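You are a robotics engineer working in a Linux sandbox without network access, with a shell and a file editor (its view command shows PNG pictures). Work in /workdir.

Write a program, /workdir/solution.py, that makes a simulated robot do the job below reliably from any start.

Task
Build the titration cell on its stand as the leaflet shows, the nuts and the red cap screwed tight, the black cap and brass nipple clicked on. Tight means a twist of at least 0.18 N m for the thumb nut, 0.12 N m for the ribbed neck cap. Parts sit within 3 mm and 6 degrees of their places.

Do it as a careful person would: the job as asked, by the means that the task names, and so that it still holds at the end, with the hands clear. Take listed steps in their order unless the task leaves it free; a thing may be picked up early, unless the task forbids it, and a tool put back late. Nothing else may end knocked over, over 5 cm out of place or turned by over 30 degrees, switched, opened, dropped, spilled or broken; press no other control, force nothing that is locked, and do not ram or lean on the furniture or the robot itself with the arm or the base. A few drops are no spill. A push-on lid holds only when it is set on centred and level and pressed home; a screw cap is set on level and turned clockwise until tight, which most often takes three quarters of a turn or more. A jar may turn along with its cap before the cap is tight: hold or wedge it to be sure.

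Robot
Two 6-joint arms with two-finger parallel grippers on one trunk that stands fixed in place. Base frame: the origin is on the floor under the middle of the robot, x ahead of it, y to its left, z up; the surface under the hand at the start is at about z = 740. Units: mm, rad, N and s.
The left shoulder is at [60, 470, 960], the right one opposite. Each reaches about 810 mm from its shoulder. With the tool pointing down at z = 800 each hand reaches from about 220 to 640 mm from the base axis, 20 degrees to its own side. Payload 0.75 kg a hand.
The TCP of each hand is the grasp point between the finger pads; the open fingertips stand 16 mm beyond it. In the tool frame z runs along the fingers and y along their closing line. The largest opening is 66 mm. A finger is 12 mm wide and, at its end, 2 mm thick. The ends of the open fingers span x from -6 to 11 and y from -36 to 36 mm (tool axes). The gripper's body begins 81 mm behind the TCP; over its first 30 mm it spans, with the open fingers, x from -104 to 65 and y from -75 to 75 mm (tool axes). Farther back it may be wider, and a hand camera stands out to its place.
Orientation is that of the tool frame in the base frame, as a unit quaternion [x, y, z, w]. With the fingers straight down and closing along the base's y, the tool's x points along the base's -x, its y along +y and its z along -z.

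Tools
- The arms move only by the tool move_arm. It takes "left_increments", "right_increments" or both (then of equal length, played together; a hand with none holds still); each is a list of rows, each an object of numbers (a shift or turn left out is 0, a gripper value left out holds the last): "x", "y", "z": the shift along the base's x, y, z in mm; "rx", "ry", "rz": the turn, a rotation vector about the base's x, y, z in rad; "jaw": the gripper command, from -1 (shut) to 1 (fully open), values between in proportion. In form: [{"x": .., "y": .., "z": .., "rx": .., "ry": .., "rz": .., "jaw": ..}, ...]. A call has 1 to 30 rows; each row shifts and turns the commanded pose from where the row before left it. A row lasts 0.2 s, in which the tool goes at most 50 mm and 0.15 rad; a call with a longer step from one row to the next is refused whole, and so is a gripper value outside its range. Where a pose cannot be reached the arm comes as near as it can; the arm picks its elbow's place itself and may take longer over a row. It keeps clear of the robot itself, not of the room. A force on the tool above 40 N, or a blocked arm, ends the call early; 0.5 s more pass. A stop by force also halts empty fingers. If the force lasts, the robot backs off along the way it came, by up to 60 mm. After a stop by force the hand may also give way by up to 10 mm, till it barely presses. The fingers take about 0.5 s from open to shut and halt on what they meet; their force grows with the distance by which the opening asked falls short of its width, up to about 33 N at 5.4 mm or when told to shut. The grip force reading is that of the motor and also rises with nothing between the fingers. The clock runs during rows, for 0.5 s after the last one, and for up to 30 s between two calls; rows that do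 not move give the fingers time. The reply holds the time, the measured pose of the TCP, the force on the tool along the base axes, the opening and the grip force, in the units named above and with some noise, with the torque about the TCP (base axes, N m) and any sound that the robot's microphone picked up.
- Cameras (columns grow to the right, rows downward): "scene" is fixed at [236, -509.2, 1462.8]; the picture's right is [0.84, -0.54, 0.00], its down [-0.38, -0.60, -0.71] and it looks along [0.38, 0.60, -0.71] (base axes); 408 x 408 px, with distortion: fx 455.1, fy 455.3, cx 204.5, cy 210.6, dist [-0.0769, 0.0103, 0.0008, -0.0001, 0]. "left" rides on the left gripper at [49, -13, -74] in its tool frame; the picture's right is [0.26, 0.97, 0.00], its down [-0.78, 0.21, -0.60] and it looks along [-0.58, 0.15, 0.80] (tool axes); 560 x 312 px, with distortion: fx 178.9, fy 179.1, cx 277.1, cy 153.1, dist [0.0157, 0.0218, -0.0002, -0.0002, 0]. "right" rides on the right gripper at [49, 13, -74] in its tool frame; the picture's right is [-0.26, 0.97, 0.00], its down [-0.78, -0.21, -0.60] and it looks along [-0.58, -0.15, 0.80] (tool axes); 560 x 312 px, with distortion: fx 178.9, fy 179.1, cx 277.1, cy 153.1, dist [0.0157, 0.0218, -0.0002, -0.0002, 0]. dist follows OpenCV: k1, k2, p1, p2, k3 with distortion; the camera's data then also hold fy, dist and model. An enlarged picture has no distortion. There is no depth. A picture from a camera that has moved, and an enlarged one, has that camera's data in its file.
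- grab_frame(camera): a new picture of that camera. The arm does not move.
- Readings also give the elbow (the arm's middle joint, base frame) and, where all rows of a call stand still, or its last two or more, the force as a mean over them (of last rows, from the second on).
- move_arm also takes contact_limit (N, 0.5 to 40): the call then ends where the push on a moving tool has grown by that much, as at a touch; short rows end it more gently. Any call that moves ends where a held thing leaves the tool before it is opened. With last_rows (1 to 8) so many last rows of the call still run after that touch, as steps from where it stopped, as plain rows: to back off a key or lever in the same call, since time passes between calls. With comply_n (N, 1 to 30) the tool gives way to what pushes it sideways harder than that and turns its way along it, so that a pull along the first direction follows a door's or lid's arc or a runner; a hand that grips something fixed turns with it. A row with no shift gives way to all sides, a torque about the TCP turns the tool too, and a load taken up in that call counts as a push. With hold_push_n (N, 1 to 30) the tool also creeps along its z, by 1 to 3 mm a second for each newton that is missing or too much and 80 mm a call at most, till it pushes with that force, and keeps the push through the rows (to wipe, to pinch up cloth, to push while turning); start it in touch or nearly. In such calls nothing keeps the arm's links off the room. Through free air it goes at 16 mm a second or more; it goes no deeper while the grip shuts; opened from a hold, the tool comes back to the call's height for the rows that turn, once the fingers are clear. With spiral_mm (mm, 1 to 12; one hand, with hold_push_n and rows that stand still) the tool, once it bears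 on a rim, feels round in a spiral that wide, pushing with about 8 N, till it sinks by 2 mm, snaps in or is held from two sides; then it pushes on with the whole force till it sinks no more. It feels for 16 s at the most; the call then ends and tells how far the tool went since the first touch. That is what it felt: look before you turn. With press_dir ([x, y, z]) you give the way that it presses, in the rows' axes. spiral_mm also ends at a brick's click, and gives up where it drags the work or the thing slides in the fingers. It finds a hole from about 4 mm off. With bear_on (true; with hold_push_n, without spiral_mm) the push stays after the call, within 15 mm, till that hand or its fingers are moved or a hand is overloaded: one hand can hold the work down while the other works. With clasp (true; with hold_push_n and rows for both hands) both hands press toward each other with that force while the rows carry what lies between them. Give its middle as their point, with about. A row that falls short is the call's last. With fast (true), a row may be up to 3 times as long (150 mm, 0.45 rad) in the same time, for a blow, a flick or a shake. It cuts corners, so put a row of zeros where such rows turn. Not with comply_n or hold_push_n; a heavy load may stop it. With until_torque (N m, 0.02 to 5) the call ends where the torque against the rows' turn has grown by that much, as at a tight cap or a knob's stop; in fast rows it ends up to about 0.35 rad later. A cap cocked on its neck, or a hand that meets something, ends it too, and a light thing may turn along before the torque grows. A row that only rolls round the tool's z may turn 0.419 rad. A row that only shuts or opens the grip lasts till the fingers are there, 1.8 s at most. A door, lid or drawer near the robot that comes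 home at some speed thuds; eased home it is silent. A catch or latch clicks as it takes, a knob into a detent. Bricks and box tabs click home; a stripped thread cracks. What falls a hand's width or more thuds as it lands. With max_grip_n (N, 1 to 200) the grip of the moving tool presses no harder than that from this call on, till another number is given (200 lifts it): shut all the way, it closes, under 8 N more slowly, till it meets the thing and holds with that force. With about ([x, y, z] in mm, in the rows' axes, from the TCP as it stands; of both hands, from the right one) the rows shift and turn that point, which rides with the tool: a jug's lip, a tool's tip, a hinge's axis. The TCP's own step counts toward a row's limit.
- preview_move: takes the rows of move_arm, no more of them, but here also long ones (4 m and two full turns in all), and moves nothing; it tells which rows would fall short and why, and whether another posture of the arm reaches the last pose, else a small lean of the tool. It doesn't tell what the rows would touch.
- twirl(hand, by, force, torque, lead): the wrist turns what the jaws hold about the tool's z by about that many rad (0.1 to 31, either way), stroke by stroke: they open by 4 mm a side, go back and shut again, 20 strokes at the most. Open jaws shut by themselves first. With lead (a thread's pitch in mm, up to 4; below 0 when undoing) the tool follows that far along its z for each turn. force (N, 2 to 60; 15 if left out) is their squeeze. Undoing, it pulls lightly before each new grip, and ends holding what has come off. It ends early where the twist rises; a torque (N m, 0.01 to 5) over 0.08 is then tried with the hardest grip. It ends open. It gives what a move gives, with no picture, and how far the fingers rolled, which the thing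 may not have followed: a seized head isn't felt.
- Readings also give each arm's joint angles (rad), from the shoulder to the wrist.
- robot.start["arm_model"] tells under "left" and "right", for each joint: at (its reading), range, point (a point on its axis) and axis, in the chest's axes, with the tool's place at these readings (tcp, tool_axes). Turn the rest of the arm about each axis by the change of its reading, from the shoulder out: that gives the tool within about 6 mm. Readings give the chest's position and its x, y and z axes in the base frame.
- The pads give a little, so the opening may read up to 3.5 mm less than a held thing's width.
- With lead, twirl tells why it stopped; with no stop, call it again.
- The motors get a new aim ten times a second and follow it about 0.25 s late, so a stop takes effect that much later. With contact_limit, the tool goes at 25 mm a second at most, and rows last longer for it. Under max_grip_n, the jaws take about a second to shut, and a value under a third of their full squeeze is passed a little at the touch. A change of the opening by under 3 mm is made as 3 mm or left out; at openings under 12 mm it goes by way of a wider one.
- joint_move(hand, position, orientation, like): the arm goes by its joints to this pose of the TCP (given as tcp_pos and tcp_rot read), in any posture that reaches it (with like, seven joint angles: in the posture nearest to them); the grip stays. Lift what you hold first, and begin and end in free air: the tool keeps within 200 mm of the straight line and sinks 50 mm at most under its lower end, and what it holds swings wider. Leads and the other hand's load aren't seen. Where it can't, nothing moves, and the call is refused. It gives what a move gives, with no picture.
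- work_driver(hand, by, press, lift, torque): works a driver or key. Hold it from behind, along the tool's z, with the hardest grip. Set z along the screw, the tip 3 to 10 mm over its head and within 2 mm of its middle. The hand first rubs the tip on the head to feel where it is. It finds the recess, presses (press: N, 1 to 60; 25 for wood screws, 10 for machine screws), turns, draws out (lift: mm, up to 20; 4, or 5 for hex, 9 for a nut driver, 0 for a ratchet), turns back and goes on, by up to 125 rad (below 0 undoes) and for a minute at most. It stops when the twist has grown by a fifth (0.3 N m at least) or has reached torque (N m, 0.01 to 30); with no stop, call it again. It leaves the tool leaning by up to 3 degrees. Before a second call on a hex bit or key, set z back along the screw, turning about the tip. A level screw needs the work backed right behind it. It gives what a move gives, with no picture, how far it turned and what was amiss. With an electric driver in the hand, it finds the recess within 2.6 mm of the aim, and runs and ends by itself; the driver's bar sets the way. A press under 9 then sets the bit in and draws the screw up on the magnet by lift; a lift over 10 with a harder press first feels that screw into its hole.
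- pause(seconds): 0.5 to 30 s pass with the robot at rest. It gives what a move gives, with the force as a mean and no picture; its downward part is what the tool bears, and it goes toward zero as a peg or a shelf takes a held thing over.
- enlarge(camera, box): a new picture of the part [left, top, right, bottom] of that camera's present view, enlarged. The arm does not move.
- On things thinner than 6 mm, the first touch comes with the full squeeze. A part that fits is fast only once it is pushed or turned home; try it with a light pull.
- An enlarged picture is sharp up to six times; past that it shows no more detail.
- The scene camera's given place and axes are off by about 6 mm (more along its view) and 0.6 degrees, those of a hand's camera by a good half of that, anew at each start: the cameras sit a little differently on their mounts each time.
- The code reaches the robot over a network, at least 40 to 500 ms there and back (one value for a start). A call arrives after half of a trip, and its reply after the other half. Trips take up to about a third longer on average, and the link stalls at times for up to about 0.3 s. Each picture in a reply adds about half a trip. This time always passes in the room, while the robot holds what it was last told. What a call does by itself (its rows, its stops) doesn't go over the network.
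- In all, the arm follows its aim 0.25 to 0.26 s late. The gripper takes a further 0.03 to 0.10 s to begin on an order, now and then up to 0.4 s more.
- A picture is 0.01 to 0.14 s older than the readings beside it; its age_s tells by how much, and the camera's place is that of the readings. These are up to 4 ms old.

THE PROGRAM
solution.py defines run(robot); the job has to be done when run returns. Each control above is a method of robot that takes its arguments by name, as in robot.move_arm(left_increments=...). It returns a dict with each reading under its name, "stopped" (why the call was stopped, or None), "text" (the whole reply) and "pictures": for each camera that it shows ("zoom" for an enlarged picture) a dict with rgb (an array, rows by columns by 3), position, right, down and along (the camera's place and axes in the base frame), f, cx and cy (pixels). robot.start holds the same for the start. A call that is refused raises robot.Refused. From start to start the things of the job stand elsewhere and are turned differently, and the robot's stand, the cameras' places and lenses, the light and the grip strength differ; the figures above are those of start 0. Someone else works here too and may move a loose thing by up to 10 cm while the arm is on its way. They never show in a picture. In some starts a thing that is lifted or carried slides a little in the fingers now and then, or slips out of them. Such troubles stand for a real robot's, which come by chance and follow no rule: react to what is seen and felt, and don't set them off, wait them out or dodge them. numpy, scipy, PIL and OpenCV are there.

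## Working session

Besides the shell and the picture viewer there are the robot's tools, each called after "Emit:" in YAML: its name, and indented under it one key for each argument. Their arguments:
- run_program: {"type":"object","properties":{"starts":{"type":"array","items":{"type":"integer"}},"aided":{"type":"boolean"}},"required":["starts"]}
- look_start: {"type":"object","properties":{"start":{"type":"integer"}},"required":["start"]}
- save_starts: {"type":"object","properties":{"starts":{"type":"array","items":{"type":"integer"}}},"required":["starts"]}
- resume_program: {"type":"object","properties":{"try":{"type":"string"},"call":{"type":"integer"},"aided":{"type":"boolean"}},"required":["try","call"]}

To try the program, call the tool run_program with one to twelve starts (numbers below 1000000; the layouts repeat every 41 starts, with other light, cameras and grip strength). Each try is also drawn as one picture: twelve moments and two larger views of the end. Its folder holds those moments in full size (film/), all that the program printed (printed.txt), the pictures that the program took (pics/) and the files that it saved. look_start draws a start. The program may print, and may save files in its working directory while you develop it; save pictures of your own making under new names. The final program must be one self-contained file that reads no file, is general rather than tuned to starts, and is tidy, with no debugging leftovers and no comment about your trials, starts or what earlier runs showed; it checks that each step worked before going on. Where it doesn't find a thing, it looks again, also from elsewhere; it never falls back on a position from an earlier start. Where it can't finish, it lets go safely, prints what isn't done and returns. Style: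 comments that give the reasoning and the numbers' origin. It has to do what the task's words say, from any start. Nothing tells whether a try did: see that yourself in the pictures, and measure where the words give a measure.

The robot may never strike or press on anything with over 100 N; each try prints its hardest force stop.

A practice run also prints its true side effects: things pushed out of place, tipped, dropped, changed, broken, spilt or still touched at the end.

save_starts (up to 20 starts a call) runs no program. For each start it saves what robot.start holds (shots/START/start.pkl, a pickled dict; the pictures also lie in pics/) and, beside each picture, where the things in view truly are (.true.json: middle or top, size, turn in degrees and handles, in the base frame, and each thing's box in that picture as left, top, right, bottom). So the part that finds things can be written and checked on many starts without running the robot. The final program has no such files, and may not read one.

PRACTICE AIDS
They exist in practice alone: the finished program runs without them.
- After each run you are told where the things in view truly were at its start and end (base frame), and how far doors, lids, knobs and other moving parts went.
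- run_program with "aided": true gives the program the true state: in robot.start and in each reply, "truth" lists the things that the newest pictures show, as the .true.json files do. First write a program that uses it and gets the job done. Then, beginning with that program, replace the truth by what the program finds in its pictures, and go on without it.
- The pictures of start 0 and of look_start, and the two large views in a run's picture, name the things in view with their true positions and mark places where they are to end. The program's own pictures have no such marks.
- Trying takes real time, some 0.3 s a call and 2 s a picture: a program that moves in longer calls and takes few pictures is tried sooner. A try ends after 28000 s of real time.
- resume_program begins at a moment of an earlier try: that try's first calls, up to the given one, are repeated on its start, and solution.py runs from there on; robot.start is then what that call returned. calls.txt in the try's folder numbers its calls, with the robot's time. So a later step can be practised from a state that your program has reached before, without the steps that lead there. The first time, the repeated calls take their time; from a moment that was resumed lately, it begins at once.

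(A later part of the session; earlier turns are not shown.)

View /tmp/m.png

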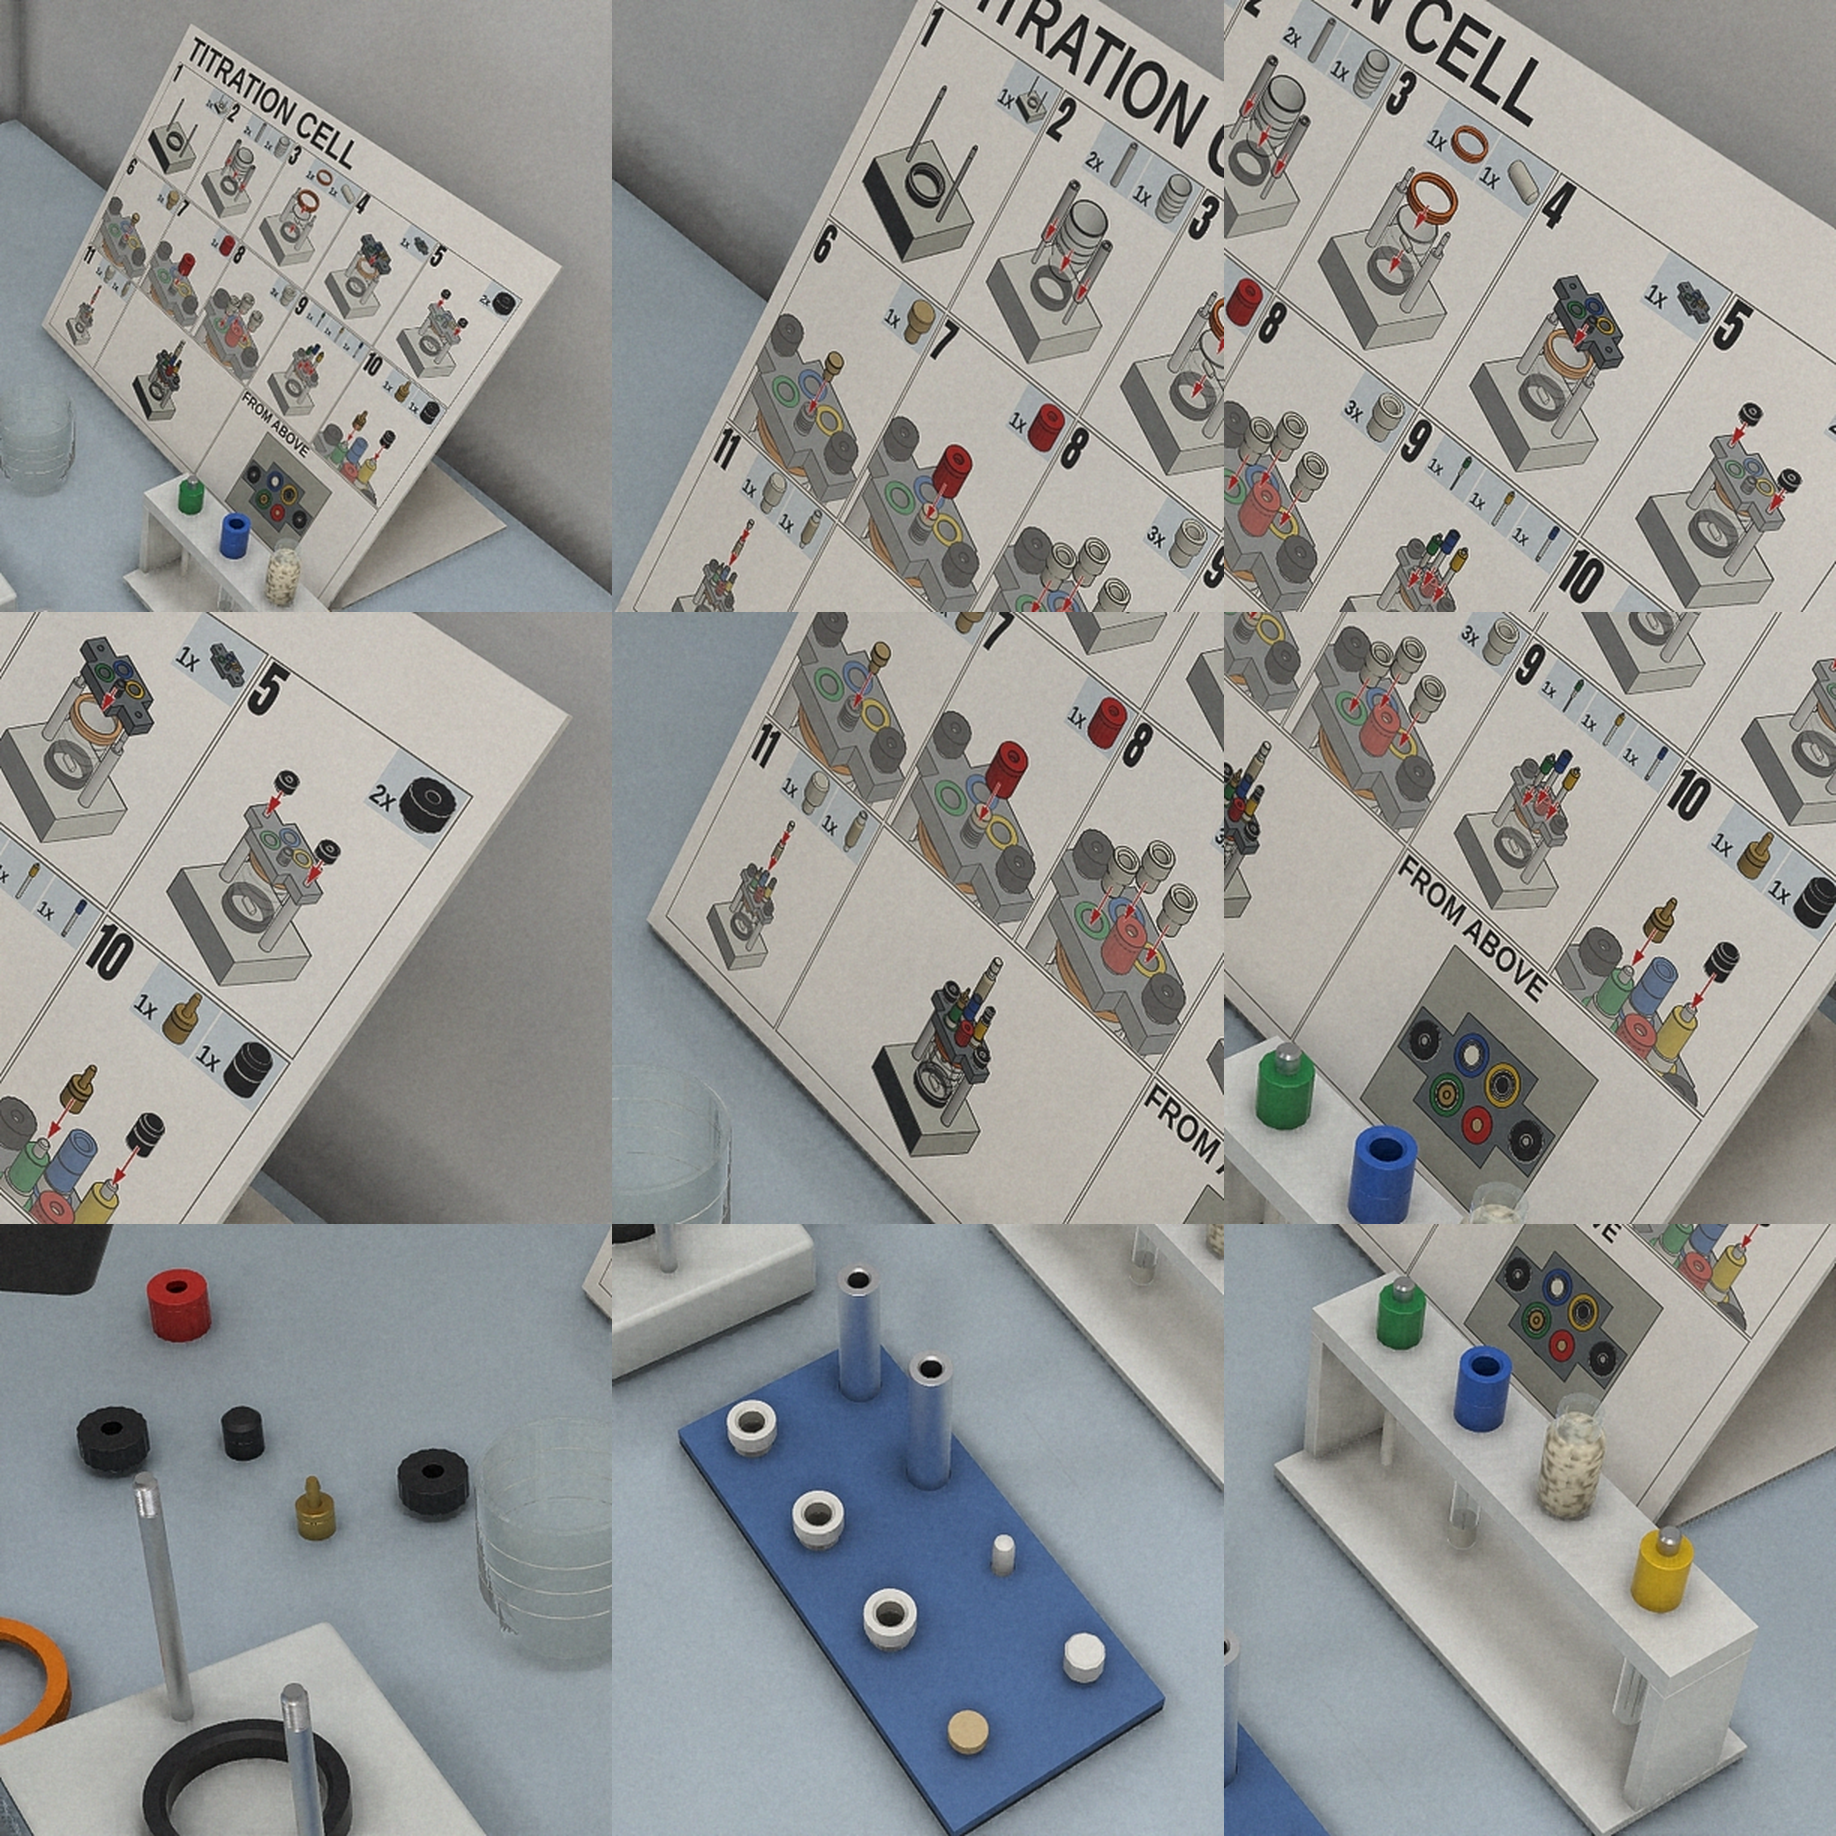

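View /workdir/runs/002_start0/film.png

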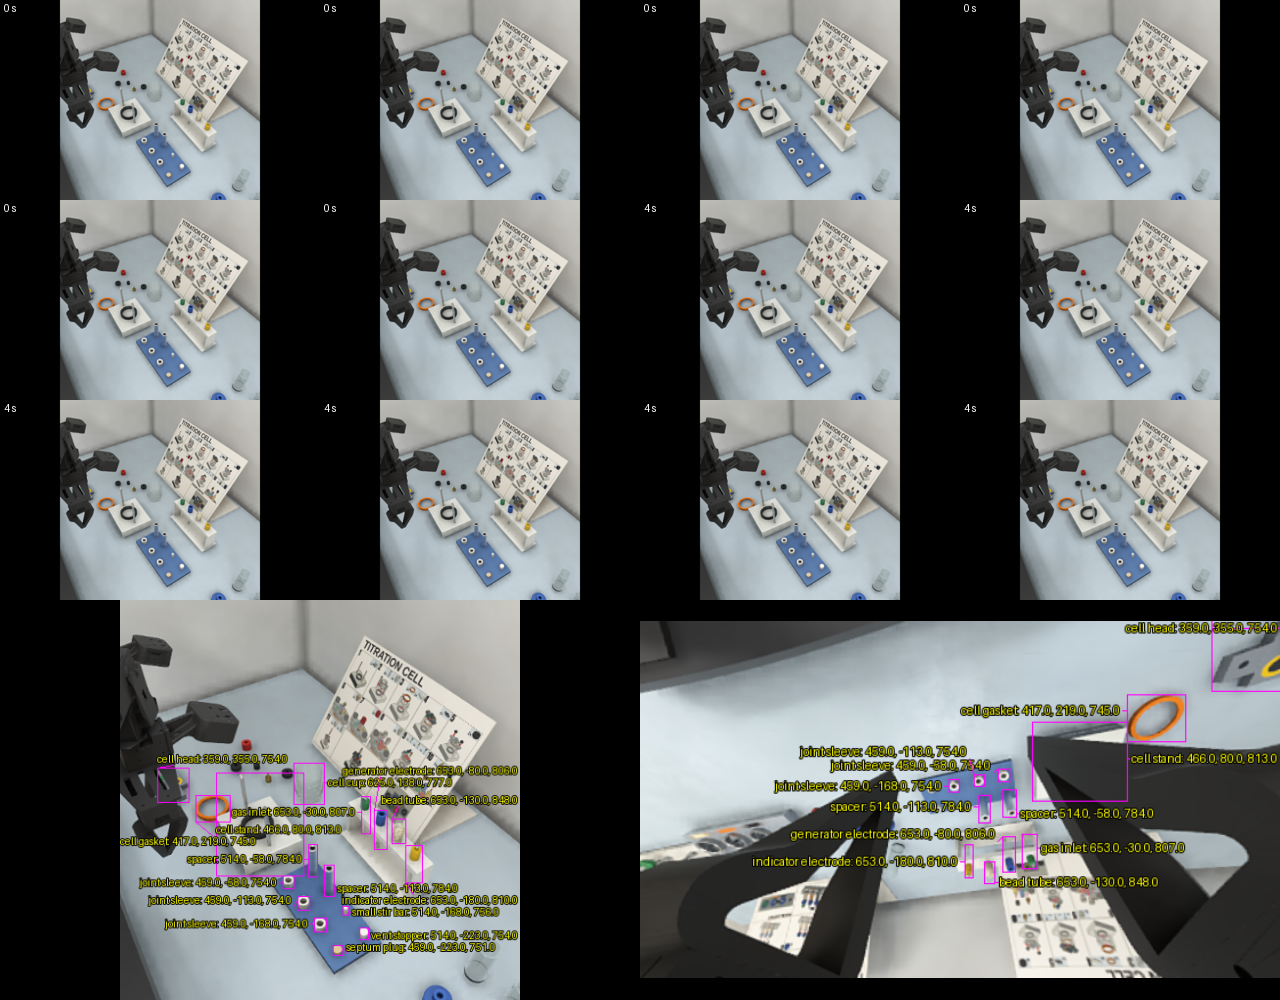

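```bash
cd /workdir; cat > solution.py <<'EOF'
import numpy as np, time, os
def run(robot):
    print(os.getcwd(), os.listdir('.'), os.cpu_count())
    def call(name, **k):
        t=time.time()
        try:
            r=getattr(robot,name)(**k)
        except robot.Refused as e:
            print(name,'REFUSED',e); return None
        print(name,'real %.2f'%(time.time()-t), list(r.get('pictures',{}).keys()), r.get('time_s'), r.get('stopped'), r.get('right_tcp_pos'), r.get('right_tcp_rot'), r.get('right_ft_force'))
        return r
    r=call('move_arm', right_increments=[dict(x=20,z=-20)]*5)
    print(r['text']); print(r.keys())
    r=call('move_arm', right_increments=[{}])
    r=call('pause', seconds=0.5)
    print(r['text'])
    r=call('pause', seconds=2)
    r=call('move_arm', right_increments=[dict(x=1)])
    r=call('move_arm', right_increments=[dict(x=1)])
    r=call('move_arm', right_increments=[dict(x=-1)])
    r=call('move_arm', right_increments=[dict(x=-1)])
    r=call('move_arm', right_increments=[dict(x=-1)])
    r=call('move_arm', right_increments=[dict(x=-1)])
    r=call('move_arm', right_increments=[dict(x=-1)])
    r=call('grab_frame', camera='right')
    print(r['text'], r.keys())
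    r=call('enlarge', camera='right', box=[200,100,360,200])
    print(r['text'], r.keys(), {k:(v if k!='rgb' else v.shape) for k,v in r['pictures']['zoom'].items()})
    r=call('enlarge', camera='right', box=[200,50,300,250])
    print(r['text'], r.keys(), {k:(v if k!='rgb' else v.shape) for k,v in r['pictures']['zoom'].items()})
    r=call('joint_move', hand='right', position=[400,-150,950], orientation=[0,1,0,0])
    print(r['text'])
    r=call('preview_move', right_increments=[dict(x=300,z=-100)])
    print(r['text'], r.keys())
    r=call('move_arm', right_increments=[dict(jaw=-1)], left_increments=[dict(jaw=0)])
    print(r['text'])
    r=call('move_arm', left_increments=[dict(y=40)]*3)
EOF
```

```text
(no output)
```

Emit:
run_program:
  starts: [0]

```text
start 0: the program ran to its end; ended at 19 s after 18 calls; force stops 0; side effects: none; picture: runs/003_start0/film.png
truly, at the start (base frame, mm): cell stand middle [466.0, 80.0, 813.0], turned -92.0 degrees; cell cup middle [625.0, 138.0, 777.0], turned -81.0 degrees; cell gasket middle [417.0, 219.0, 745.0], turned -93.0 degrees; cell head middle [359.0, 355.0, 754.0], turned -86.0 degrees; spacer middle [514.0, -58.0, 784.0], turned -90.0 degrees; spacer middle [514.0, -113.0, 784.0], turned -90.0 degrees; small stir bar middle [514.0, -168.0, 756.0], turned -90.0 degrees; joint sleeve middle [459.0, -58.0, 754.0], turned -90.0 degrees; joint sleeve middle [459.0, -113.0, 754.0], turned -90.0 degrees; joint sleeve middle [459.0, -168.0, 754.0], turned -90.0 degrees; septum plug middle [459.0, -223.0, 751.0], turned -90.0 degrees; generator electrode middle [653.0, -80.0, 806.0], turned -90.0 degrees; indicator electrode middle [653.0, -180.0, 810.0], turned -90.0 degrees; gas inlet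 middle [653.0, -30.0, 807.0], turned -90.0 degrees; bead tube middle [653.0, -130.0, 848.0], turned -90.0 degrees; vent stopper middle [514.0, -223.0, 754.0], turned -90.0 degrees
truly, at the end (base frame, mm): cell stand middle [466.0, 80.0, 813.0], turned -92.0 degrees; cell cup middle [625.0, 138.0, 777.0], turned -81.0 degrees; cell gasket middle [417.0, 219.0, 745.0], turned -93.0 degrees; cell head middle [359.0, 355.0, 754.0], turned -86.0 degrees; spacer middle [514.0, -58.0, 784.0], turned -90.0 degrees; spacer middle [514.0, -113.0, 784.0], turned -90.0 degrees; small stir bar middle [514.0, -168.0, 756.0], turned -90.0 degrees; joint sleeve middle [459.0, -58.0, 754.0], turned -90.0 degrees; joint sleeve middle [459.0, -113.0, 754.0], turned -90.0 degrees; joint sleeve middle [459.0, -168.0, 754.0], turned -90.0 degrees; septum plug middle [459.0, -223.0, 751.0], turned -90.0 degrees; generator electrode middle [653.0, -80.0, 806.0], turned -90.0 degrees; indicator electrode middle [653.0, -180.0, 810.0], turned -90.0 degrees; gas inlet middle [653.0, -30.0, 807.0], turned -90.0 degrees; bead tube middle [653.0, -130.0, 848.0], turned -90.0 degrees; vent stopper middle [514.0, -223.0, 754.0], turned -90.0 degrees
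, 'text', '1.57 times; it has an f, cx and cy of its own', 'pictures']) {'position': array([ 317.3,  -96.1, 1042.9]), 'right': array([ 0.2546,  0.9669, -0.0155]), 'down': array([ 0.7825, -0.1966,  0.5909]), 'along': array([ 0.5683, -0.1625, -0.8067]), 'f': 281.3, 'cx': 322.2, 'cy': 160.5, 'age_s': 0.098, 'rgb': (312, 560, 3)}
joint_move real 0.33 [] 15.8 None [398.2, -149.3, 941.8] [0.002, 1.0, -0.008, -0.009] [1.9, 1.9, 0.9]
time_s: 15.8
left_tcp_pos: [269.0, 110.0, 1064.1]
left_tcp_rot: [0.001, 1.0, 0.005, -0.002]
left_ft_force: [0.1, 0.2, 0.2]
left_torque: [-0.04, 0.01, 0.01]
left_finger_gap: 66.0
left_grip_force: 0.1
left_joint angles: [1.045, 0.204, 0.0, 1.292, -0.002, 1.656, 1.044]
left_elbow: [119.9, 367.0, 1242.0]
right_tcp_pos: [398.2, -149.3, 941.8]
right_tcp_rot: [0.002, 1.0, -0.008, -0.009]
right_ft_force: [1.9, 1.9, 0.9]
right_torque: [-0.04, 0.03, 0.02]
right_finger_gap: 66.0
right_grip_force: 0.0
right_joint angles: [0.759, 0.428, 0.0, 1.368, 0.0, 1.37, 0.761]
right_elbow: [188.9, -347.0, 1208.0]
chest position: [0.1, -0.0, 960.0]
chest axes: [[1.0, 0.0, 0.0], [0.0, 1.0, 0.0], [0.0, 0.0, 1.0]]
preview_move real 0.12 [] None None None None None
right hand would fall short: row 1 (row 1: the arm is stretched; short by 152.0 mm and 0.0 rad; no clear posture reaches the last pose from here) dict_keys(['stopped', 'text', 'right hand would fall short', 'pictures'])
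move_arm real 0.31 [] 17.4 None [399.2, -150.2, 940.0] [0.001, 1.0, -0.008, -0.007] [3.1, 2.0, 1.5]
time_s: 17.4
left_tcp_pos: [268.9, 110.0, 1064.0]
left_tcp_rot: [0.001, 1.0, 0.005, -0.002]
left_ft_force: [0.7, -1.7, 1.2]
left_mean force: [0.96, -1.14, 1.0]
left_torque: [0.06, 0.08, -0.01]
left_finger_gap: 33.0
left_grip_force: 0.1
left_joint angles: [1.045, 0.204, 0.0, 1.293, -0.002, 1.656, 1.044]
left_elbow: [119.9, 367.0, 1242.0]
right_tcp_pos: [399.2, -150.2, 940.0]
right_tcp_rot: [0.001, 1.0, -0.008, -0.007]
right_ft_force: [3.1, 2.0, 1.5]
right_mean force: [1.98, 1.83, 0.82]
right_torque: [-0.08, 0.12, -0.02]
right_finger_gap: 0.0
right_grip_force: 25.8
right_joint angles: [0.756, 0.428, 0.0, 1.375, -0.002, 1.361, 0.757]
right_elbow: [190.2, -347.9, 1208.2]
left joints allow a turn about the tool's z of: [4.014, -1.92]
right joints allow a turn about the tool's z of: [2.269, -3.665]
chest position: [0.1, -0.0, 960.0]
chest axes: [[1.0, 0.0, 0.0], [0.0, 1.0, 0.0], [0.0, 0.0, 1.0]]
move_arm real 0.34 [] 18.8 None [399.1, -150.3, 939.8] [0.001, 1.0, -0.008, -0.007] [3.0, 1.6, 1.3]
```

```bash
cd /workdir; d=$(ls -d runs/* | tail -1); cat $d/printed.txt; ls $d/pics
```

```text
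/workdir/runs/003_start0 ['.link', 'solution.py', 'printed.txt', 'pics'] 2
move_arm real 0.41 [] 1.7 None [365.2, -111.1, 974.7] [-0.001, 1.0, -0.007, -0.004] [-4.3, -3.6, -1.7]
time_s: 1.7
left_tcp_pos: [268.8, 110.1, 1063.7]
left_tcp_rot: [0.001, 1.0, 0.005, -0.002]
left_ft_force: [0.0, 1.3, -1.2]
left_torque: [-0.06, -0.09, 0.0]
left_finger_gap: 66.0
left_grip_force: 0.2
left_joint angles: [1.045, 0.204, 0.0, 1.295, -0.002, 1.655, 1.044]
left_elbow: [119.9, 367.0, 1242.0]
right_tcp_pos: [365.2, -111.1, 974.7]
right_tcp_rot: [-0.001, 1.0, -0.007, -0.004]
right_ft_force: [-4.3, -3.6, -1.7]
right_torque: [-0.14, 0.1, 0.03]
right_finger_gap: 66.0
right_grip_force: 0.0
right_joint angles: [0.866, 0.419, 0.0, 1.271, 0.0, 1.47, 0.864]
right_elbow: [174.0, -336.0, 1210.0]
right joints allow a turn about the tool's z of: [2.094, -3.84]
chest position: [0.1, -0.0, 960.0]
chest axes: [[1.0, 0.0, 0.0], [0.0, 1.0, 0.0], [0.0, 0.0, 1.0]]
dict_keys(['stopped', 'text', 'time_s', 'left_tcp_pos', 'left_tcp_rot', 'left_ft_force', 'left_torque', 'left_finger_gap', 'left_grip_force', 'left_joint angles', 'left_elbow', 'right_tcp_pos', 'right_tcp_rot', 'right_ft_force', 'right_torque', 'right_finger_gap', 'right_grip_force', 'right_joint angles', 'right_elbow', "right joints allow a turn about the tool's z of", 'chest position', 'chest axes', 'pictures'])
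move_arm real 0.23 [] 2.6 None [365.8, -110.9, 974.5] [-0.001, 1.0, -0.006, -0.004] [-3.5, -3.5, -1.0]
pause real 0.26 [] 3.9 None [366.0, -110.8, 974.6] [-0.001, 1.0, -0.006, -0.004] [-3.6, -4.1, -0.2]
time_s: 3.9
left_tcp_pos: [268.8, 110.1, 1063.8]
left_tcp_rot: [0.001, 1.0, 0.005, -0.002]
left_ft_force: [-1.1, 0.2, -1.9]
left_mean force: [-0.31, 1.05, -1.01]
left_torque: [-0.06, -0.02, 0.0]
left_finger_gap: 66.0
left_grip_force: 0.1
left_joint angles: [1.045, 0.204, 0.0, 1.293, -0.002, 1.655, 1.044]
left_elbow: [119.9, 367.0, 1242.0]
right_tcp_pos: [366.0, -110.8, 974.6]
right_tcp_rot: [-0.001, 1.0, -0.006, -0.004]
right_ft_force: [-3.6, -4.1, -0.2]
right_mean force: [-3.65, -3.52, -0.89]
right_torque: [-0.08, 0.05, -0.01]
right_finger_gap: 66.0
right_grip_force: 0.0
right_joint angles: [0.866, 0.421, 0.0, 1.269, 0.0, 1.468, 0.864]
right_elbow: [175.1, -334.9, 1210.1]
chest position: [0.1, -0.0, 960.0]
chest axes: [[1.0, 0.0, 0.0], [0.0, 1.0, 0.0], [0.0, 0.0, 1.0]]
pause real 0.54 [] 6.7 None [366.6, -110.4, 974.6] [-0.001, 1.0, -0.005, -0.004] [-2.6, -3.4, -0.4]
move_arm real 0.36 [] 7.7 None [367.0, -110.5, 974.6] [-0.001, 1.0, -0.005, -0.004] [-2.2, -3.4, -1.0]
move_arm real 0.21 [] 8.6 None [367.7, -110.0, 974.0] [-0.001, 1.0, -0.005, -0.004] [-3.9, -4.4, -1.4]
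move_arm real 0.21 [] 9.6 None [368.0, -109.8, 973.8] [-0.001, 1.0, -0.005, -0.004] [-4.3, -4.2, -1.2]
move_arm real 0.21 [] 10.6 None [368.2, -109.6, 973.8] [-0.001, 1.0, -0.004, -0.003] [-0.4, -0.8, 1.0]
move_arm real 0.21 [] 11.5 None [368.2, -109.3, 973.4] [-0.001, 1.0, -0.004, -0.003] [1.8, 1.7, 1.0]
move_arm real 0.21 [] 12.5 None [367.1, -109.7, 971.1] [-0.001, 1.0, -0.005, -0.004] [2.6, 2.4, 1.9]
move_arm real 0.29 [] 13.5 None [366.1, -110.2, 969.4] [-0.001, 1.0, -0.007, -0.005] [2.8, 2.3, 1.6]
grab_frame real 0.44 ['right'] None None None None None
taken dict_keys(['stopped', 'text', 'taken', 'pictures'])
enlarge real 0.32 ['zoom'] None None None None None
3.12 times; it has an f, cx and cy of its own dict_keys(['stopped', 'text', '3.12 times; it has an f, cx and cy of its own', 'pictures']) {'position': array([ 317.3,  -96.1, 1042.9]), 'right': array([ 0.2547,  0.9669, -0.0154]), 'down': array([ 0.7824, -0.1967,  0.5909]), 'along': array([ 0.5684, -0.1625, -0.8066]), 'f': 559.0, 'cx': 270.9, 'cy': 165.4, 'age_s': 0.097, 'rgb': (312, 560, 3)}
enlarge real 0.37 ['zoom'] None None None None None
1.57 times; it has an f, cx and cy of its own dict_keys(['stopped', 'text', '1.57 times; it has an f, cx and cy of its own', 'pictures']) {'position': array([ 317.3,  -96.1, 1042.9]), 'right': array([ 0.2546,  0.9669, -0.0155]), 'down': array([ 0.7825, -0.1966,  0.5909]), 'along': array([ 0.5683, -0.1625, -0.8067]), 'f': 281.3, 'cx': 322.2, 'cy': 160.5, 'age_s': 0.098, 'rgb': (312, 560, 3)}
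joint_move real 0.33 [] 15.8 None [398.2, -149.3, 941.8] [0.002, 1.0, -0.008, -0.009] [1.9, 1.9, 0.9]
time_s: 15.8
left_tcp_pos: [269.0, 110.0, 1064.1]
left_tcp_rot: [0.001, 1.0, 0.005, -0.002]
left_ft_force: [0.1, 0.2, 0.2]
left_torque: [-0.04, 0.01, 0.01]
left_finger_gap: 66.0
left_grip_force: 0.1
left_joint angles: [1.045, 0.204, 0.0, 1.292, -0.002, 1.656, 1.044]
left_elbow: [119.9, 367.0, 1242.0]
right_tcp_pos: [398.2, -149.3, 941.8]
right_tcp_rot: [0.002, 1.0, -0.008, -0.009]
right_ft_force: [1.9, 1.9, 0.9]
right_torque: [-0.04, 0.03, 0.02]
right_finger_gap: 66.0
right_grip_force: 0.0
right_joint angles: [0.759, 0.428, 0.0, 1.368, 0.0, 1.37, 0.761]
right_elbow: [188.9, -347.0, 1208.0]
chest position: [0.1, -0.0, 960.0]
chest axes: [[1.0, 0.0, 0.0], [0.0, 1.0, 0.0], [0.0, 0.0, 1.0]]
preview_move real 0.12 [] None None None None None
right hand would fall short: row 1 (row 1: the arm is stretched; short by 152.0 mm and 0.0 rad; no clear posture reaches the last pose from here) dict_keys(['stopped', 'text', 'right hand would fall short', 'pictures'])
move_arm real 0.31 [] 17.4 None [399.2, -150.2, 940.0] [0.001, 1.0, -0.008, -0.007] [3.1, 2.0, 1.5]
time_s: 17.4
left_tcp_pos: [268.9, 110.0, 1064.0]
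left_tcp_rot: [0.001, 1.0, 0.005, -0.002]
left_ft_force: [0.7, -1.7, 1.2]
left_mean force: [0.96, -1.14, 1.0]
left_torque: [0.06, 0.08, -0.01]
left_finger_gap: 33.0
left_grip_force: 0.1
left_joint angles: [1.045, 0.204, 0.0, 1.293, -0.002, 1.656, 1.044]
left_elbow: [119.9, 367.0, 1242.0]
right_tcp_pos: [399.2, -150.2, 940.0]
right_tcp_rot: [0.001, 1.0, -0.008, -0.007]
right_ft_force: [3.1, 2.0, 1.5]
right_mean force: [1.98, 1.83, 0.82]
right_torque: [-0.08, 0.12, -0.02]
right_finger_gap: 0.0
right_grip_force: 25.8
right_joint angles: [0.756, 0.428, 0.0, 1.375, -0.002, 1.361, 0.757]
right_elbow: [190.2, -347.9, 1208.2]
left joints allow a turn about the tool's z of: [4.014, -1.92]
right joints allow a turn about the tool's z of: [2.269, -3.665]
chest position: [0.1, -0.0, 960.0]
chest axes: [[1.0, 0.0, 0.0], [0.0, 1.0, 0.0], [0.0, 0.0, 1.0]]
move_arm real 0.34 [] 18.8 None [399.1, -150.3, 939.8] [0.001, 1.0, -0.008, -0.007] [3.0, 1.6, 1.3]
000_left.json
000_left.png
000_right.json
000_right.png
000_scene.json
000_scene.png
014_right.json
014_right.png
015_zoom.json
015_zoom.png
016_zoom.json
016_zoom.png
```

```bash
cd /workdir; python3 -c "
import pickle,json,numpy as np
for s in range(20):
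    d=pickle.load(open(f'shots/{s}/start.pkl','rb'))
    th={}
    for c in ['scene','left','right']:
        for t in json.load(open(f'shots/{s}/pics/000_{c}.true.json'))['things']:
            th[t['name']]=t
    L=np.array(d['arm_model']['left']['point'][1])+d['chest position']; R=np.array(d['arm_model']['right']['point'][1])+d['chest position']
    st=th['cell stand']; c=np.array(st['centre'][:2]); a=np.radians(st['yaw']); u=np.array([np.cos(a),np.sin(a)])
    f=lambda p,S: int(np.linalg.norm(np.array(p[:2])-S[:2]))
    print(s,L,R,d['left_tcp_pos'],'post L',f(c+57*u,L),f(c-57*u,L),'R',f(c+57*u,R),f(c-57*u,R),'cup',f(th['cell cup']['centre'],L),'gas',f(th['gas inlet']['centre'],R), st['centre'][2], d['pictures']['scene']['position'], round(d['pictures']['scene']['f']), d['pictures']['left']['f'])
"

```

```text
0 [ 60.1 470.  960. ] [  60.1 -470.   960. ] [268.8, 110.2, 1063.5] post L 602 526 R 637 731 cup 655 gas 738 813.0 [ 236.  -509.2 1462.8] 455 178.9
1 [ 60.  470.1 960.2] [  60.  -469.9  960.2] [309.7, 171.6, 1076.1] post L 576 500 R 639 736 cup 616 gas 710 813.0 [ 155.8 -879.3 1514.3] 514 178.9
2 [ 60.  469.9 960.1] [  60.  -470.1  960.1] [397.2, 199.5, 990.2] post L 654 564 R 683 752 cup 609 gas 686 813.0 [ 297.2 -468.6 1558.6] 396 178.9
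3 [ 59.8 469.8 960.1] [  59.8 -470.2  960.1] [424.6, 263.2, 1025.8] post L 609 518 R 648 727 cup 637 gas 718 813.0 [  64.4 -508.8 1891.2] 514 178.9
4 [ 59.8 469.9 959.9] [  59.8 -470.1  959.9] [402.9, 182.4, 968.0] post L 592 503 R 657 738 cup 698 gas 634 813.0 [ 169.  -673.4 1866.7] 514 178.9
5 [ 59.9 470.1 960.1] [  59.9 -469.9  960.1] [331.5, 124.1, 991.6] post L 610 530 R 627 718 cup 666 gas 672 813.0 [   3.  -455.8 1930.7] 514 178.9
6 [ 59.9 469.9 960.2] [  59.9 -470.1  960.2] [364.4, 205.8, 1052.4] post L 603 523 R 654 743 cup 675 gas 622 813.0 [  89.9 -612.1 1879.3] 514 178.9
7 [ 60.1 470.  960. ] [  60.1 -470.   960. ] [313.8, 165.6, 1097.5] post L 633 547 R 626 710 cup 670 gas 716 813.0 [ 351.1 -497.1 1559.4] 401 178.9
8 [ 59.9 470.1 960.2] [  59.9 -469.9  960.2] [366.1, 202.8, 1048.4] post L 618 550 R 658 753 cup 621 gas 708 813.0 [  40.9 -679.2 1807.2] 506 178.9
9 [ 60.2 469.9 960.1] [  60.2 -470.1  960.1] [313.7, 165.7, 1068.4] post L 599 536 R 615 719 cup 630 gas 675 813.0 [  87.5 -666.7 1809.4] 514 178.9
10 [ 60.1 470.2 960. ] [  60.1 -469.8  960. ] [319.4, 152.6, 1041.5] post L 652 552 R 699 753 cup 595 gas 646 813.0 [ 251.5 -451.7 1615. ] 402 178.9
11 [ 60. 470. 960.] [  60. -470.  960.] [401.4, 230.3, 1014.4] post L 635 571 R 635 733 cup 619 gas 697 813.0 [ 304.5 -542.9 1536.1] 373 178.9
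12 [ 60.  469.9 959.8] [  60.  -470.1  959.8] [315.2, 160.9, 1036.6] post L 634 572 R 682 777 cup 699 gas 727 813.0 [ 245.9 -436.2 1585.7] 431 178.9
13 [ 60. 470. 960.] [  60. -470.  960.] [325.4, 138.4, 992.0] post L 620 577 R 642 749 cup 660 gas 697 813.0 [ 169.8  195.2 1780.9] 419 178.9
14 [ 60.  470.  959.9] [  60.  -470.   959.9] [317.2, 156.9, 1077.1] post L 597 557 R 623 733 cup 687 gas 714 813.0 [ 115.7 -637.5 1834.5] 514 178.9
15 [ 60.1 470.  960.1] [  60.1 -470.   960.1] [265.0, 117.1, 1075.6] post L 590 505 R 623 713 cup 616 gas 694 813.0 [ 291.3 -429.5 1659.8] 414 178.9
16 [ 60.  470.1 960. ] [  60.  -469.9  960. ] [362.2, 210.4, 1006.7] post L 601 554 R 654 760 cup 621 gas 719 813.0 [ 109.9 -604.8 1832.8] 514 178.9
17 [ 60.1 470.  960. ] [  60.1 -470.   960. ] [272.0, 100.2, 1057.8] post L 636 564 R 666 756 cup 593 gas 654 813.0 [  61.7 -504.3 1888.2] 514 178.9
18 [ 59.9 470.  959.8] [  59.9 -470.   959.8] [360.5, 211.7, 1034.7] post L 607 517 R 618 703 cup 638 gas 712 813.0 [ 217.5 -395.3 1602.2] 408 178.9
19 [ 60.  469.8 960.1] [  60.  -470.2  960.1] [330.4, 126.5, 1054.9] post L 619 563 R 631 735 cup 603 gas 634 813.0 [ 175.3 -513.2 1481.5] 379 178.9
```

```bash
mkdir -p /workdir/dev; cd /workdir/dev; cat > kin.py <<'EOF'
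import numpy as np, pickle
from scipy.spatial.transform import Rotation as Rot
def rx(a): c,s=np.cos(a),np.sin(a); return np.array([[1,0,0],[0,c,-s],[0,s,c]])
def ry(a): c,s=np.cos(a),np.sin(a); return np.array([[c,0,s],[0,1,0],[-s,0,c]])
def rz(a): c,s=np.cos(a),np.sin(a); return np.array([[c,-s,0],[s,c,0],[0,0,1]])
UP=305.85; FORE=300.0; HAND=199.8; BEND=0.19597
EZ=np.array([0,0,1.])
def wrap(a): return (a+np.pi)%(2*np.pi)-np.pi
class Kin:
    def __init__(s,side,start):
        s.side=side; s.s=1 if side=='right' else -1
        m=start['arm_model'][side]
        s.S=np.array(m['point'][1])+start['chest position']
        s.q0=np.delete(m['at'],2); s.lim=np.delete(m['range'],2,0)
    def fk(s,q,full=False):
        A=rz(s.s*q[0]); E=s.S+A@ry(q[1]+BEND)@EZ*UP
        B=A@ry(q[1]+q[2]); W=E+B@EZ*FORE
        C=B@rz(s.s*q[3]); R=C@ry(q[4])@rz(s.s*q[5]); p=W+R[:,2]*HAND
        if not full: return p,R
        ax=np.array([s.s*EZ,A[:,1],A[:,1],s.s*B[:,2],C[:,1],s.s*R[:,2]])
        pt=np.array([s.S,s.S,E,W,W,W])
        J=np.vstack([np.cross(ax,p-pt).T,ax.T])
        return p,R,J,E,W
    def ik(s,p,R,near=None):
        W=p-R[:,2]*HAND-s.S; r=np.hypot(W[0],W[1]); d=np.linalg.norm(W)
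        c=(d*d-UP*UP-FORE*FORE)/(2*UP*FORE)
        if c>0.9995: return None
        e=np.arccos(c); az=np.arctan2(W[1],W[0])
        a=np.arctan2(r,W[2])-np.arctan2(FORE*np.sin(e),UP+FORE*np.cos(e))
        M=(rz(az)@ry(a+e)).T@R
        q5=np.arccos(np.clip(M[2,2],-1,1)); q4=np.arctan2(M[1,2],M[0,2]); q6=np.arctan2(M[2,1],-M[2,0])
        q=np.array([s.s*az,a-BEND,e+BEND,s.s*q4,q5,s.s*q6])
        if near is not None:
            q2=q.copy(); q2[3]=wrap(q[3]+np.pi); q2[4]=-q[4]; q2[5]=wrap(q[5]+np.pi)
            if np.abs(q2-near).sum()<np.abs(q-near).sum(): q=q2
        return q
def tool(az,tilt,roll=0.):
    """fingers pointing down, swung out by tilt toward azimuth az"""
    return rz(az)@ry(np.pi-tilt)@rz(roll)
class Log:
    def __init__(s,robot):
        s.r=robot; s.start=robot.start; s.Refused=robot.Refused; s.n=0; s.f=open('log.pkl','wb'); s.note={}
        s.dump('start',{},robot.start)
    def dump(s,name,k,r):
        d={a:b for a,b in r.items() if a not in('pictures',)}
        d['pictures']={c:{a:b for a,b in p.items() if a!='rgb'} for c,p in r.get('pictures',{}).items()}
        pickle.dump((s.n,name,k,d,dict(s.note)),s.f); s.f.flush()
    def __getattr__(s,name):
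        def f(**k):
            s.n+=1
            r=getattr(s.r,name)(**k); s.dump(name,k,r); return r
        return f
def load(d):
    f=open(d+'/log.pkl','rb'); o=[]
    while True:
        try: o.append(pickle.load(f))
        except EOFError: return o
class Arm(Kin):
    def __init__(s,robot,side):
        super().__init__(side,robot.start); s.r=robot; s.qc=s.q0.copy(); s.last=robot.start
    def rows(s,qs):
        out=[]; p0,R0=s.fk(s.qc)
        for q in qs:
            p,R=s.fk(q); d=p-p0; w=Rot.from_matrix(R@R0.T).as_rotvec()
            out.append(dict(zip(('x','y','z','rx','ry','rz'),map(float,np.r_[d,w])))); p0,R0=p,R
        s.qc=np.array(qs[-1]); return out
    def play(s,qs,jaw=None,**k):
        for i in range(0,len(qs),30):
            rows=s.rows(qs[i:i+30])
            if jaw is not None: rows[0]['jaw']=jaw
            s.r.note[s.side+'_qc']=s.qc.copy()
            s.last=s.r.move_arm(**{s.side+'_increments':rows},**k)
            if s.last['stopped']: print('STOP',s.last['stopped'])
        return s.last
    def goq(s,q,jaw=None,hold=0):
        n=1
        while True:
            qs=[s.qc+(q-s.qc)*i/n for i in range(n+1)]; P=[s.fk(a) for a in qs]
            if all(np.linalg.norm(a[0]-b[0])<40 and Rot.from_matrix(a[1]@b[1].T).magnitude()<0.14 for a,b in zip(P,P[1:])): break
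            n+=1
        return s.play(qs[1:]+[q]*hold,jaw)
    def go(s,p,R,jaw=None,hold=0):
        q=s.ik(np.array(p,float),R)
        if q is None: print('unreachable',p); return None
        return s.goq(q,jaw,hold)
def readq(k,r):
    q=np.delete(r[k.side+'_joint angles'],2).astype(float)
    p,R,J,_,_=k.fk(q,True)
    A=np.vstack([np.eye(6)/0.0004,J[:3]/0.08]); b=np.r_[np.zeros(6),(np.array(r[k.side+'_tcp_pos'])-p)/0.08]
    return q+np.linalg.lstsq(A,b,rcond=None)[0]
EOF
cd /workdir; python3 -c "
import sys; sys.path.insert(0,'dev')
from kin import *
for s in range(4):
  d=pickle.load(open(f'shots/{s}/start.pkl','rb'))
  for side in ('left','right'):
    k=Kin(side,d); p,R=k.fk(k.q0); m=d['arm_model'][side]
    print((p-m['tcp']-d['chest position']).round(2), np.abs(R.T-m['tool_axes']).max().round(4), np.abs(k.ik(p,R)-k.q0).max().round(6), (R.T@(d['pictures'][side]['position']-p)).round(1), (R.T@d['pictures'][side]['along']).round(4), (R.T@d['pictures'][side]['right']).round(4))
"
cat > solution.py <<'EOF'
import sys; sys.path.insert(0,'/workdir/dev')
from kin import *
def run(robot):
    r=Log(robot); L=Arm(r,'left'); R=Arm(r,'right')
    rng=np.random.default_rng(0)
    L.go([350,330,1000],tool(-0.5,0))
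    R.go([470,60,960],tool(0.9,0.75),hold=2)
    q0=R.qc.copy()
    # staircase of all joints together
    for sg in (1,-1):
        for i in range(14):
            R.play([R.qc+sg*np.array([.0015,-.0015,.002,.004,.004,.004])])
    for i in range(6): R.play([R.qc])
    for i in range(30):
        R.goq(q0+rng.normal(size=6)*np.array([.02,.02,.03,.05,.05,.05]))
    R.go([350,-300,1000],tool(0.5,0))
    L.go([440,100,950],tool(-0.8,0.2),hold=2)
    q0=L.qc.copy()
    for sg in (1,-1):
        for i in range(14):
            L.play([L.qc+sg*np.array([.0015,-.0015,.002,.004,.004,.004])])
    for i in range(6): L.play([L.qc])
    for i in range(30):
        L.goq(q0+rng.normal(size=6)*np.array([.02,.015,.03,.05,.05,.05]))
EOF
```

```text
[-0.15 -0.05 -0.06] 0.001 0.0 [ 48.1 -12.2 -73.6] [-0.5775  0.1537  0.8018] [ 2.570e-01  9.665e-01 -1.000e-04]
[-0.06 -0.01 -0.06] 0.0008 0.0 [ 49.4  13.  -73.8] [-0.5774 -0.1528  0.802 ] [-2.565e-01  9.666e-01 -6.000e-04]
[-0.09 -0.02 -0.08] 0.0009 0.0 [ 48.  -12.2 -73.4] [-0.5767  0.153   0.8024] [2.573e-01 9.664e-01 6.000e-04]
[-0.03  0.02 -0.08] 0.0008 0.0 [ 49.4  13.3 -73.3] [-0.5768 -0.1535  0.8023] [-2.563e-01  9.666e-01  6.000e-04]
[-0.06  0.04 -0.1 ] 0.0009 0.0 [ 47.7 -12.5 -73.5] [-0.5774  0.1529  0.802 ] [2.563e-01 9.665e-01 3.000e-04]
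[-0.13 -0.01 -0.04] 0.0008 0.0 [ 49.2  13.7 -73.5] [-0.5775 -0.1535  0.8018] [-0.2569  0.9664  0.    ]
[-0.04  0.01 -0.11] 0.0009 0.0 [ 49.4 -12.7 -73.6] [-0.577   0.1534  0.8022] [2.574e-01 9.662e-01 4.000e-04]
[-0.08  0.07 -0.06] 0.0009 0.0 [ 47.9  12.4 -73.5] [-0.5773 -0.1533  0.802 ] [-2.567e-01  9.664e-01 -1.000e-04]
```

Emit:
run_program:
  starts: [0,1]

```text
start 0: the program ran to its end; ended at 144 s after 132 calls; force stops 0; side effects: none; picture: runs/004_start0/film.png
truly, at the start (base frame, mm): cell stand middle [466.0, 80.0, 813.0], turned -92.0 degrees; cell cup middle [625.0, 138.0, 777.0], turned -81.0 degrees; cell gasket middle [417.0, 219.0, 745.0], turned -93.0 degrees; cell head middle [359.0, 355.0, 754.0], turned -86.0 degrees; spacer middle [514.0, -58.0, 784.0], turned -90.0 degrees; spacer middle [514.0, -113.0, 784.0], turned -90.0 degrees; small stir bar middle [514.0, -168.0, 756.0], turned -90.0 degrees; joint sleeve middle [459.0, -58.0, 754.0], turned -90.0 degrees; joint sleeve middle [459.0, -113.0, 754.0], turned -90.0 degrees; joint sleeve middle [459.0, -168.0, 754.0], turned -90.0 degrees; septum plug middle [459.0, -223.0, 751.0], turned -90.0 degrees; generator electrode middle [653.0, -80.0, 806.0], turned -90.0 degrees; indicator electrode middle [653.0, -180.0, 810.0], turned -90.0 degrees; gas inlet middle [653.0, -30.0, 807.0], turned -90.0 degrees; bead tube middle [653.0, -130.0, 848.0], turned -90.0 degrees; vent stopper middle [514.0, -223.0, 754.0], turned -90.0 degrees
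truly, at the end (base frame, mm): cell stand middle [466.0, 80.0, 813.0], turned -92.0 degrees; cell cup middle [625.0, 138.0, 777.0], turned -81.0 degrees; cell gasket middle [417.0, 219.0, 745.0], turned -93.0 degrees; cell head middle [359.0, 355.0, 754.0], turned -86.0 degrees; spacer middle [514.0, -58.0, 784.0], turned -90.0 degrees; spacer middle [514.0, -113.0, 784.0], turned -90.0 degrees; joint sleeve middle [459.0, -113.0, 754.0], turned -90.0 degrees; joint sleeve middle [459.0, -168.0, 754.0], turned -90.0 degrees; septum plug middle [459.0, -223.0, 751.0], turned -90.0 degrees; generator electrode middle [653.0, -80.0, 806.0], turned -90.0 degrees; indicator electrode middle [653.0, -180.0, 810.0], turned -90.0 degrees; gas inlet middle [653.0, -30.0, 807.0], turned -90.0 degrees; bead tube middle [653.0, -130.0, 848.0], turned -90.0 degrees; vent stopper middle [514.0, -223.0, 754.0], turned -90.0 degrees; thumb nut middle [617.0, 226.0, 748.0], turned -121.0 degrees; thumb nut middle [522.0, 317.0, 748.0], turned -73.0 degrees

start 1: the program ran to its end; ended at 152 s after 132 calls; force stops 0; side effects: none; picture: runs/004_start1/film.png
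truly, at the start (base frame, mm): cell stand middle [447.0, 98.0, 813.0], turned -92.0 degrees; cell cup middle [583.0, 144.0, 777.0], turned -68.0 degrees; cell gasket middle [412.0, 250.0, 745.0], turned -103.0 degrees; cell head middle [463.0, 417.0, 754.0], turned -85.0 degrees; spacer middle [475.0, -70.0, 784.0], turned -107.0 degrees; spacer middle [460.0, -123.0, 784.0], turned -107.0 degrees; small stir bar middle [444.0, -176.0, 756.0], turned -107.0 degrees; joint sleeve middle [422.0, -55.0, 754.0], turned -107.0 degrees; joint sleeve middle [407.0, -108.0, 754.0], turned -107.0 degrees; joint sleeve middle [391.0, -160.0, 754.0], turned -107.0 degrees; septum plug middle [376.0, -213.0, 751.0], turned -107.0 degrees; generator electrode middle [644.0, -132.0, 806.0], turned -105.0 degrees; indicator electrode middle [618.0, -228.0, 810.0], turned -105.0 degrees; gas inlet middle [657.0, -84.0, 807.0], turned -105.0 degrees; bead tube middle [631.0, -180.0, 848.0], turned -105.0 degrees; vent stopper middle [428.0, -229.0, 754.0], turned -107.0 degrees
truly, at the end (base frame, mm): cell stand middle [447.0, 98.0, 813.0], turned -92.0 degrees; cell cup middle [583.0, 144.0, 777.0], turned -68.0 degrees; cell gasket middle [412.0, 250.0, 745.0], turned -103.0 degrees; cell head middle [463.0, 417.0, 754.0], turned -85.0 degrees; spacer middle [460.0, -123.0, 784.0], turned -107.0 degrees; small stir bar middle [444.0, -176.0, 756.0], turned -107.0 degrees; joint sleeve middle [422.0, -55.0, 754.0], turned -107.0 degrees; joint sleeve middle [407.0, -108.0, 754.0], turned -107.0 degrees; joint sleeve middle [391.0, -160.0, 754.0], turned -107.0 degrees; septum plug middle [376.0, -213.0, 751.0], turned -107.0 degrees; generator electrode middle [644.0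, -132.0, 806.0], turned -105.0 degrees; indicator electrode middle [618.0, -228.0, 810.0], turned -105.0 degrees; gas inlet middle [657.0, -84.0, 807.0], turned -105.0 degrees; bead tube middle [631.0, -180.0, 848.0], turned -105.0 degrees; vent stopper middle [428.0, -229.0, 754.0], turned -107.0 degrees; thumb nut middle [598.0, 229.0, 748.0], turned -97.0 degrees
```

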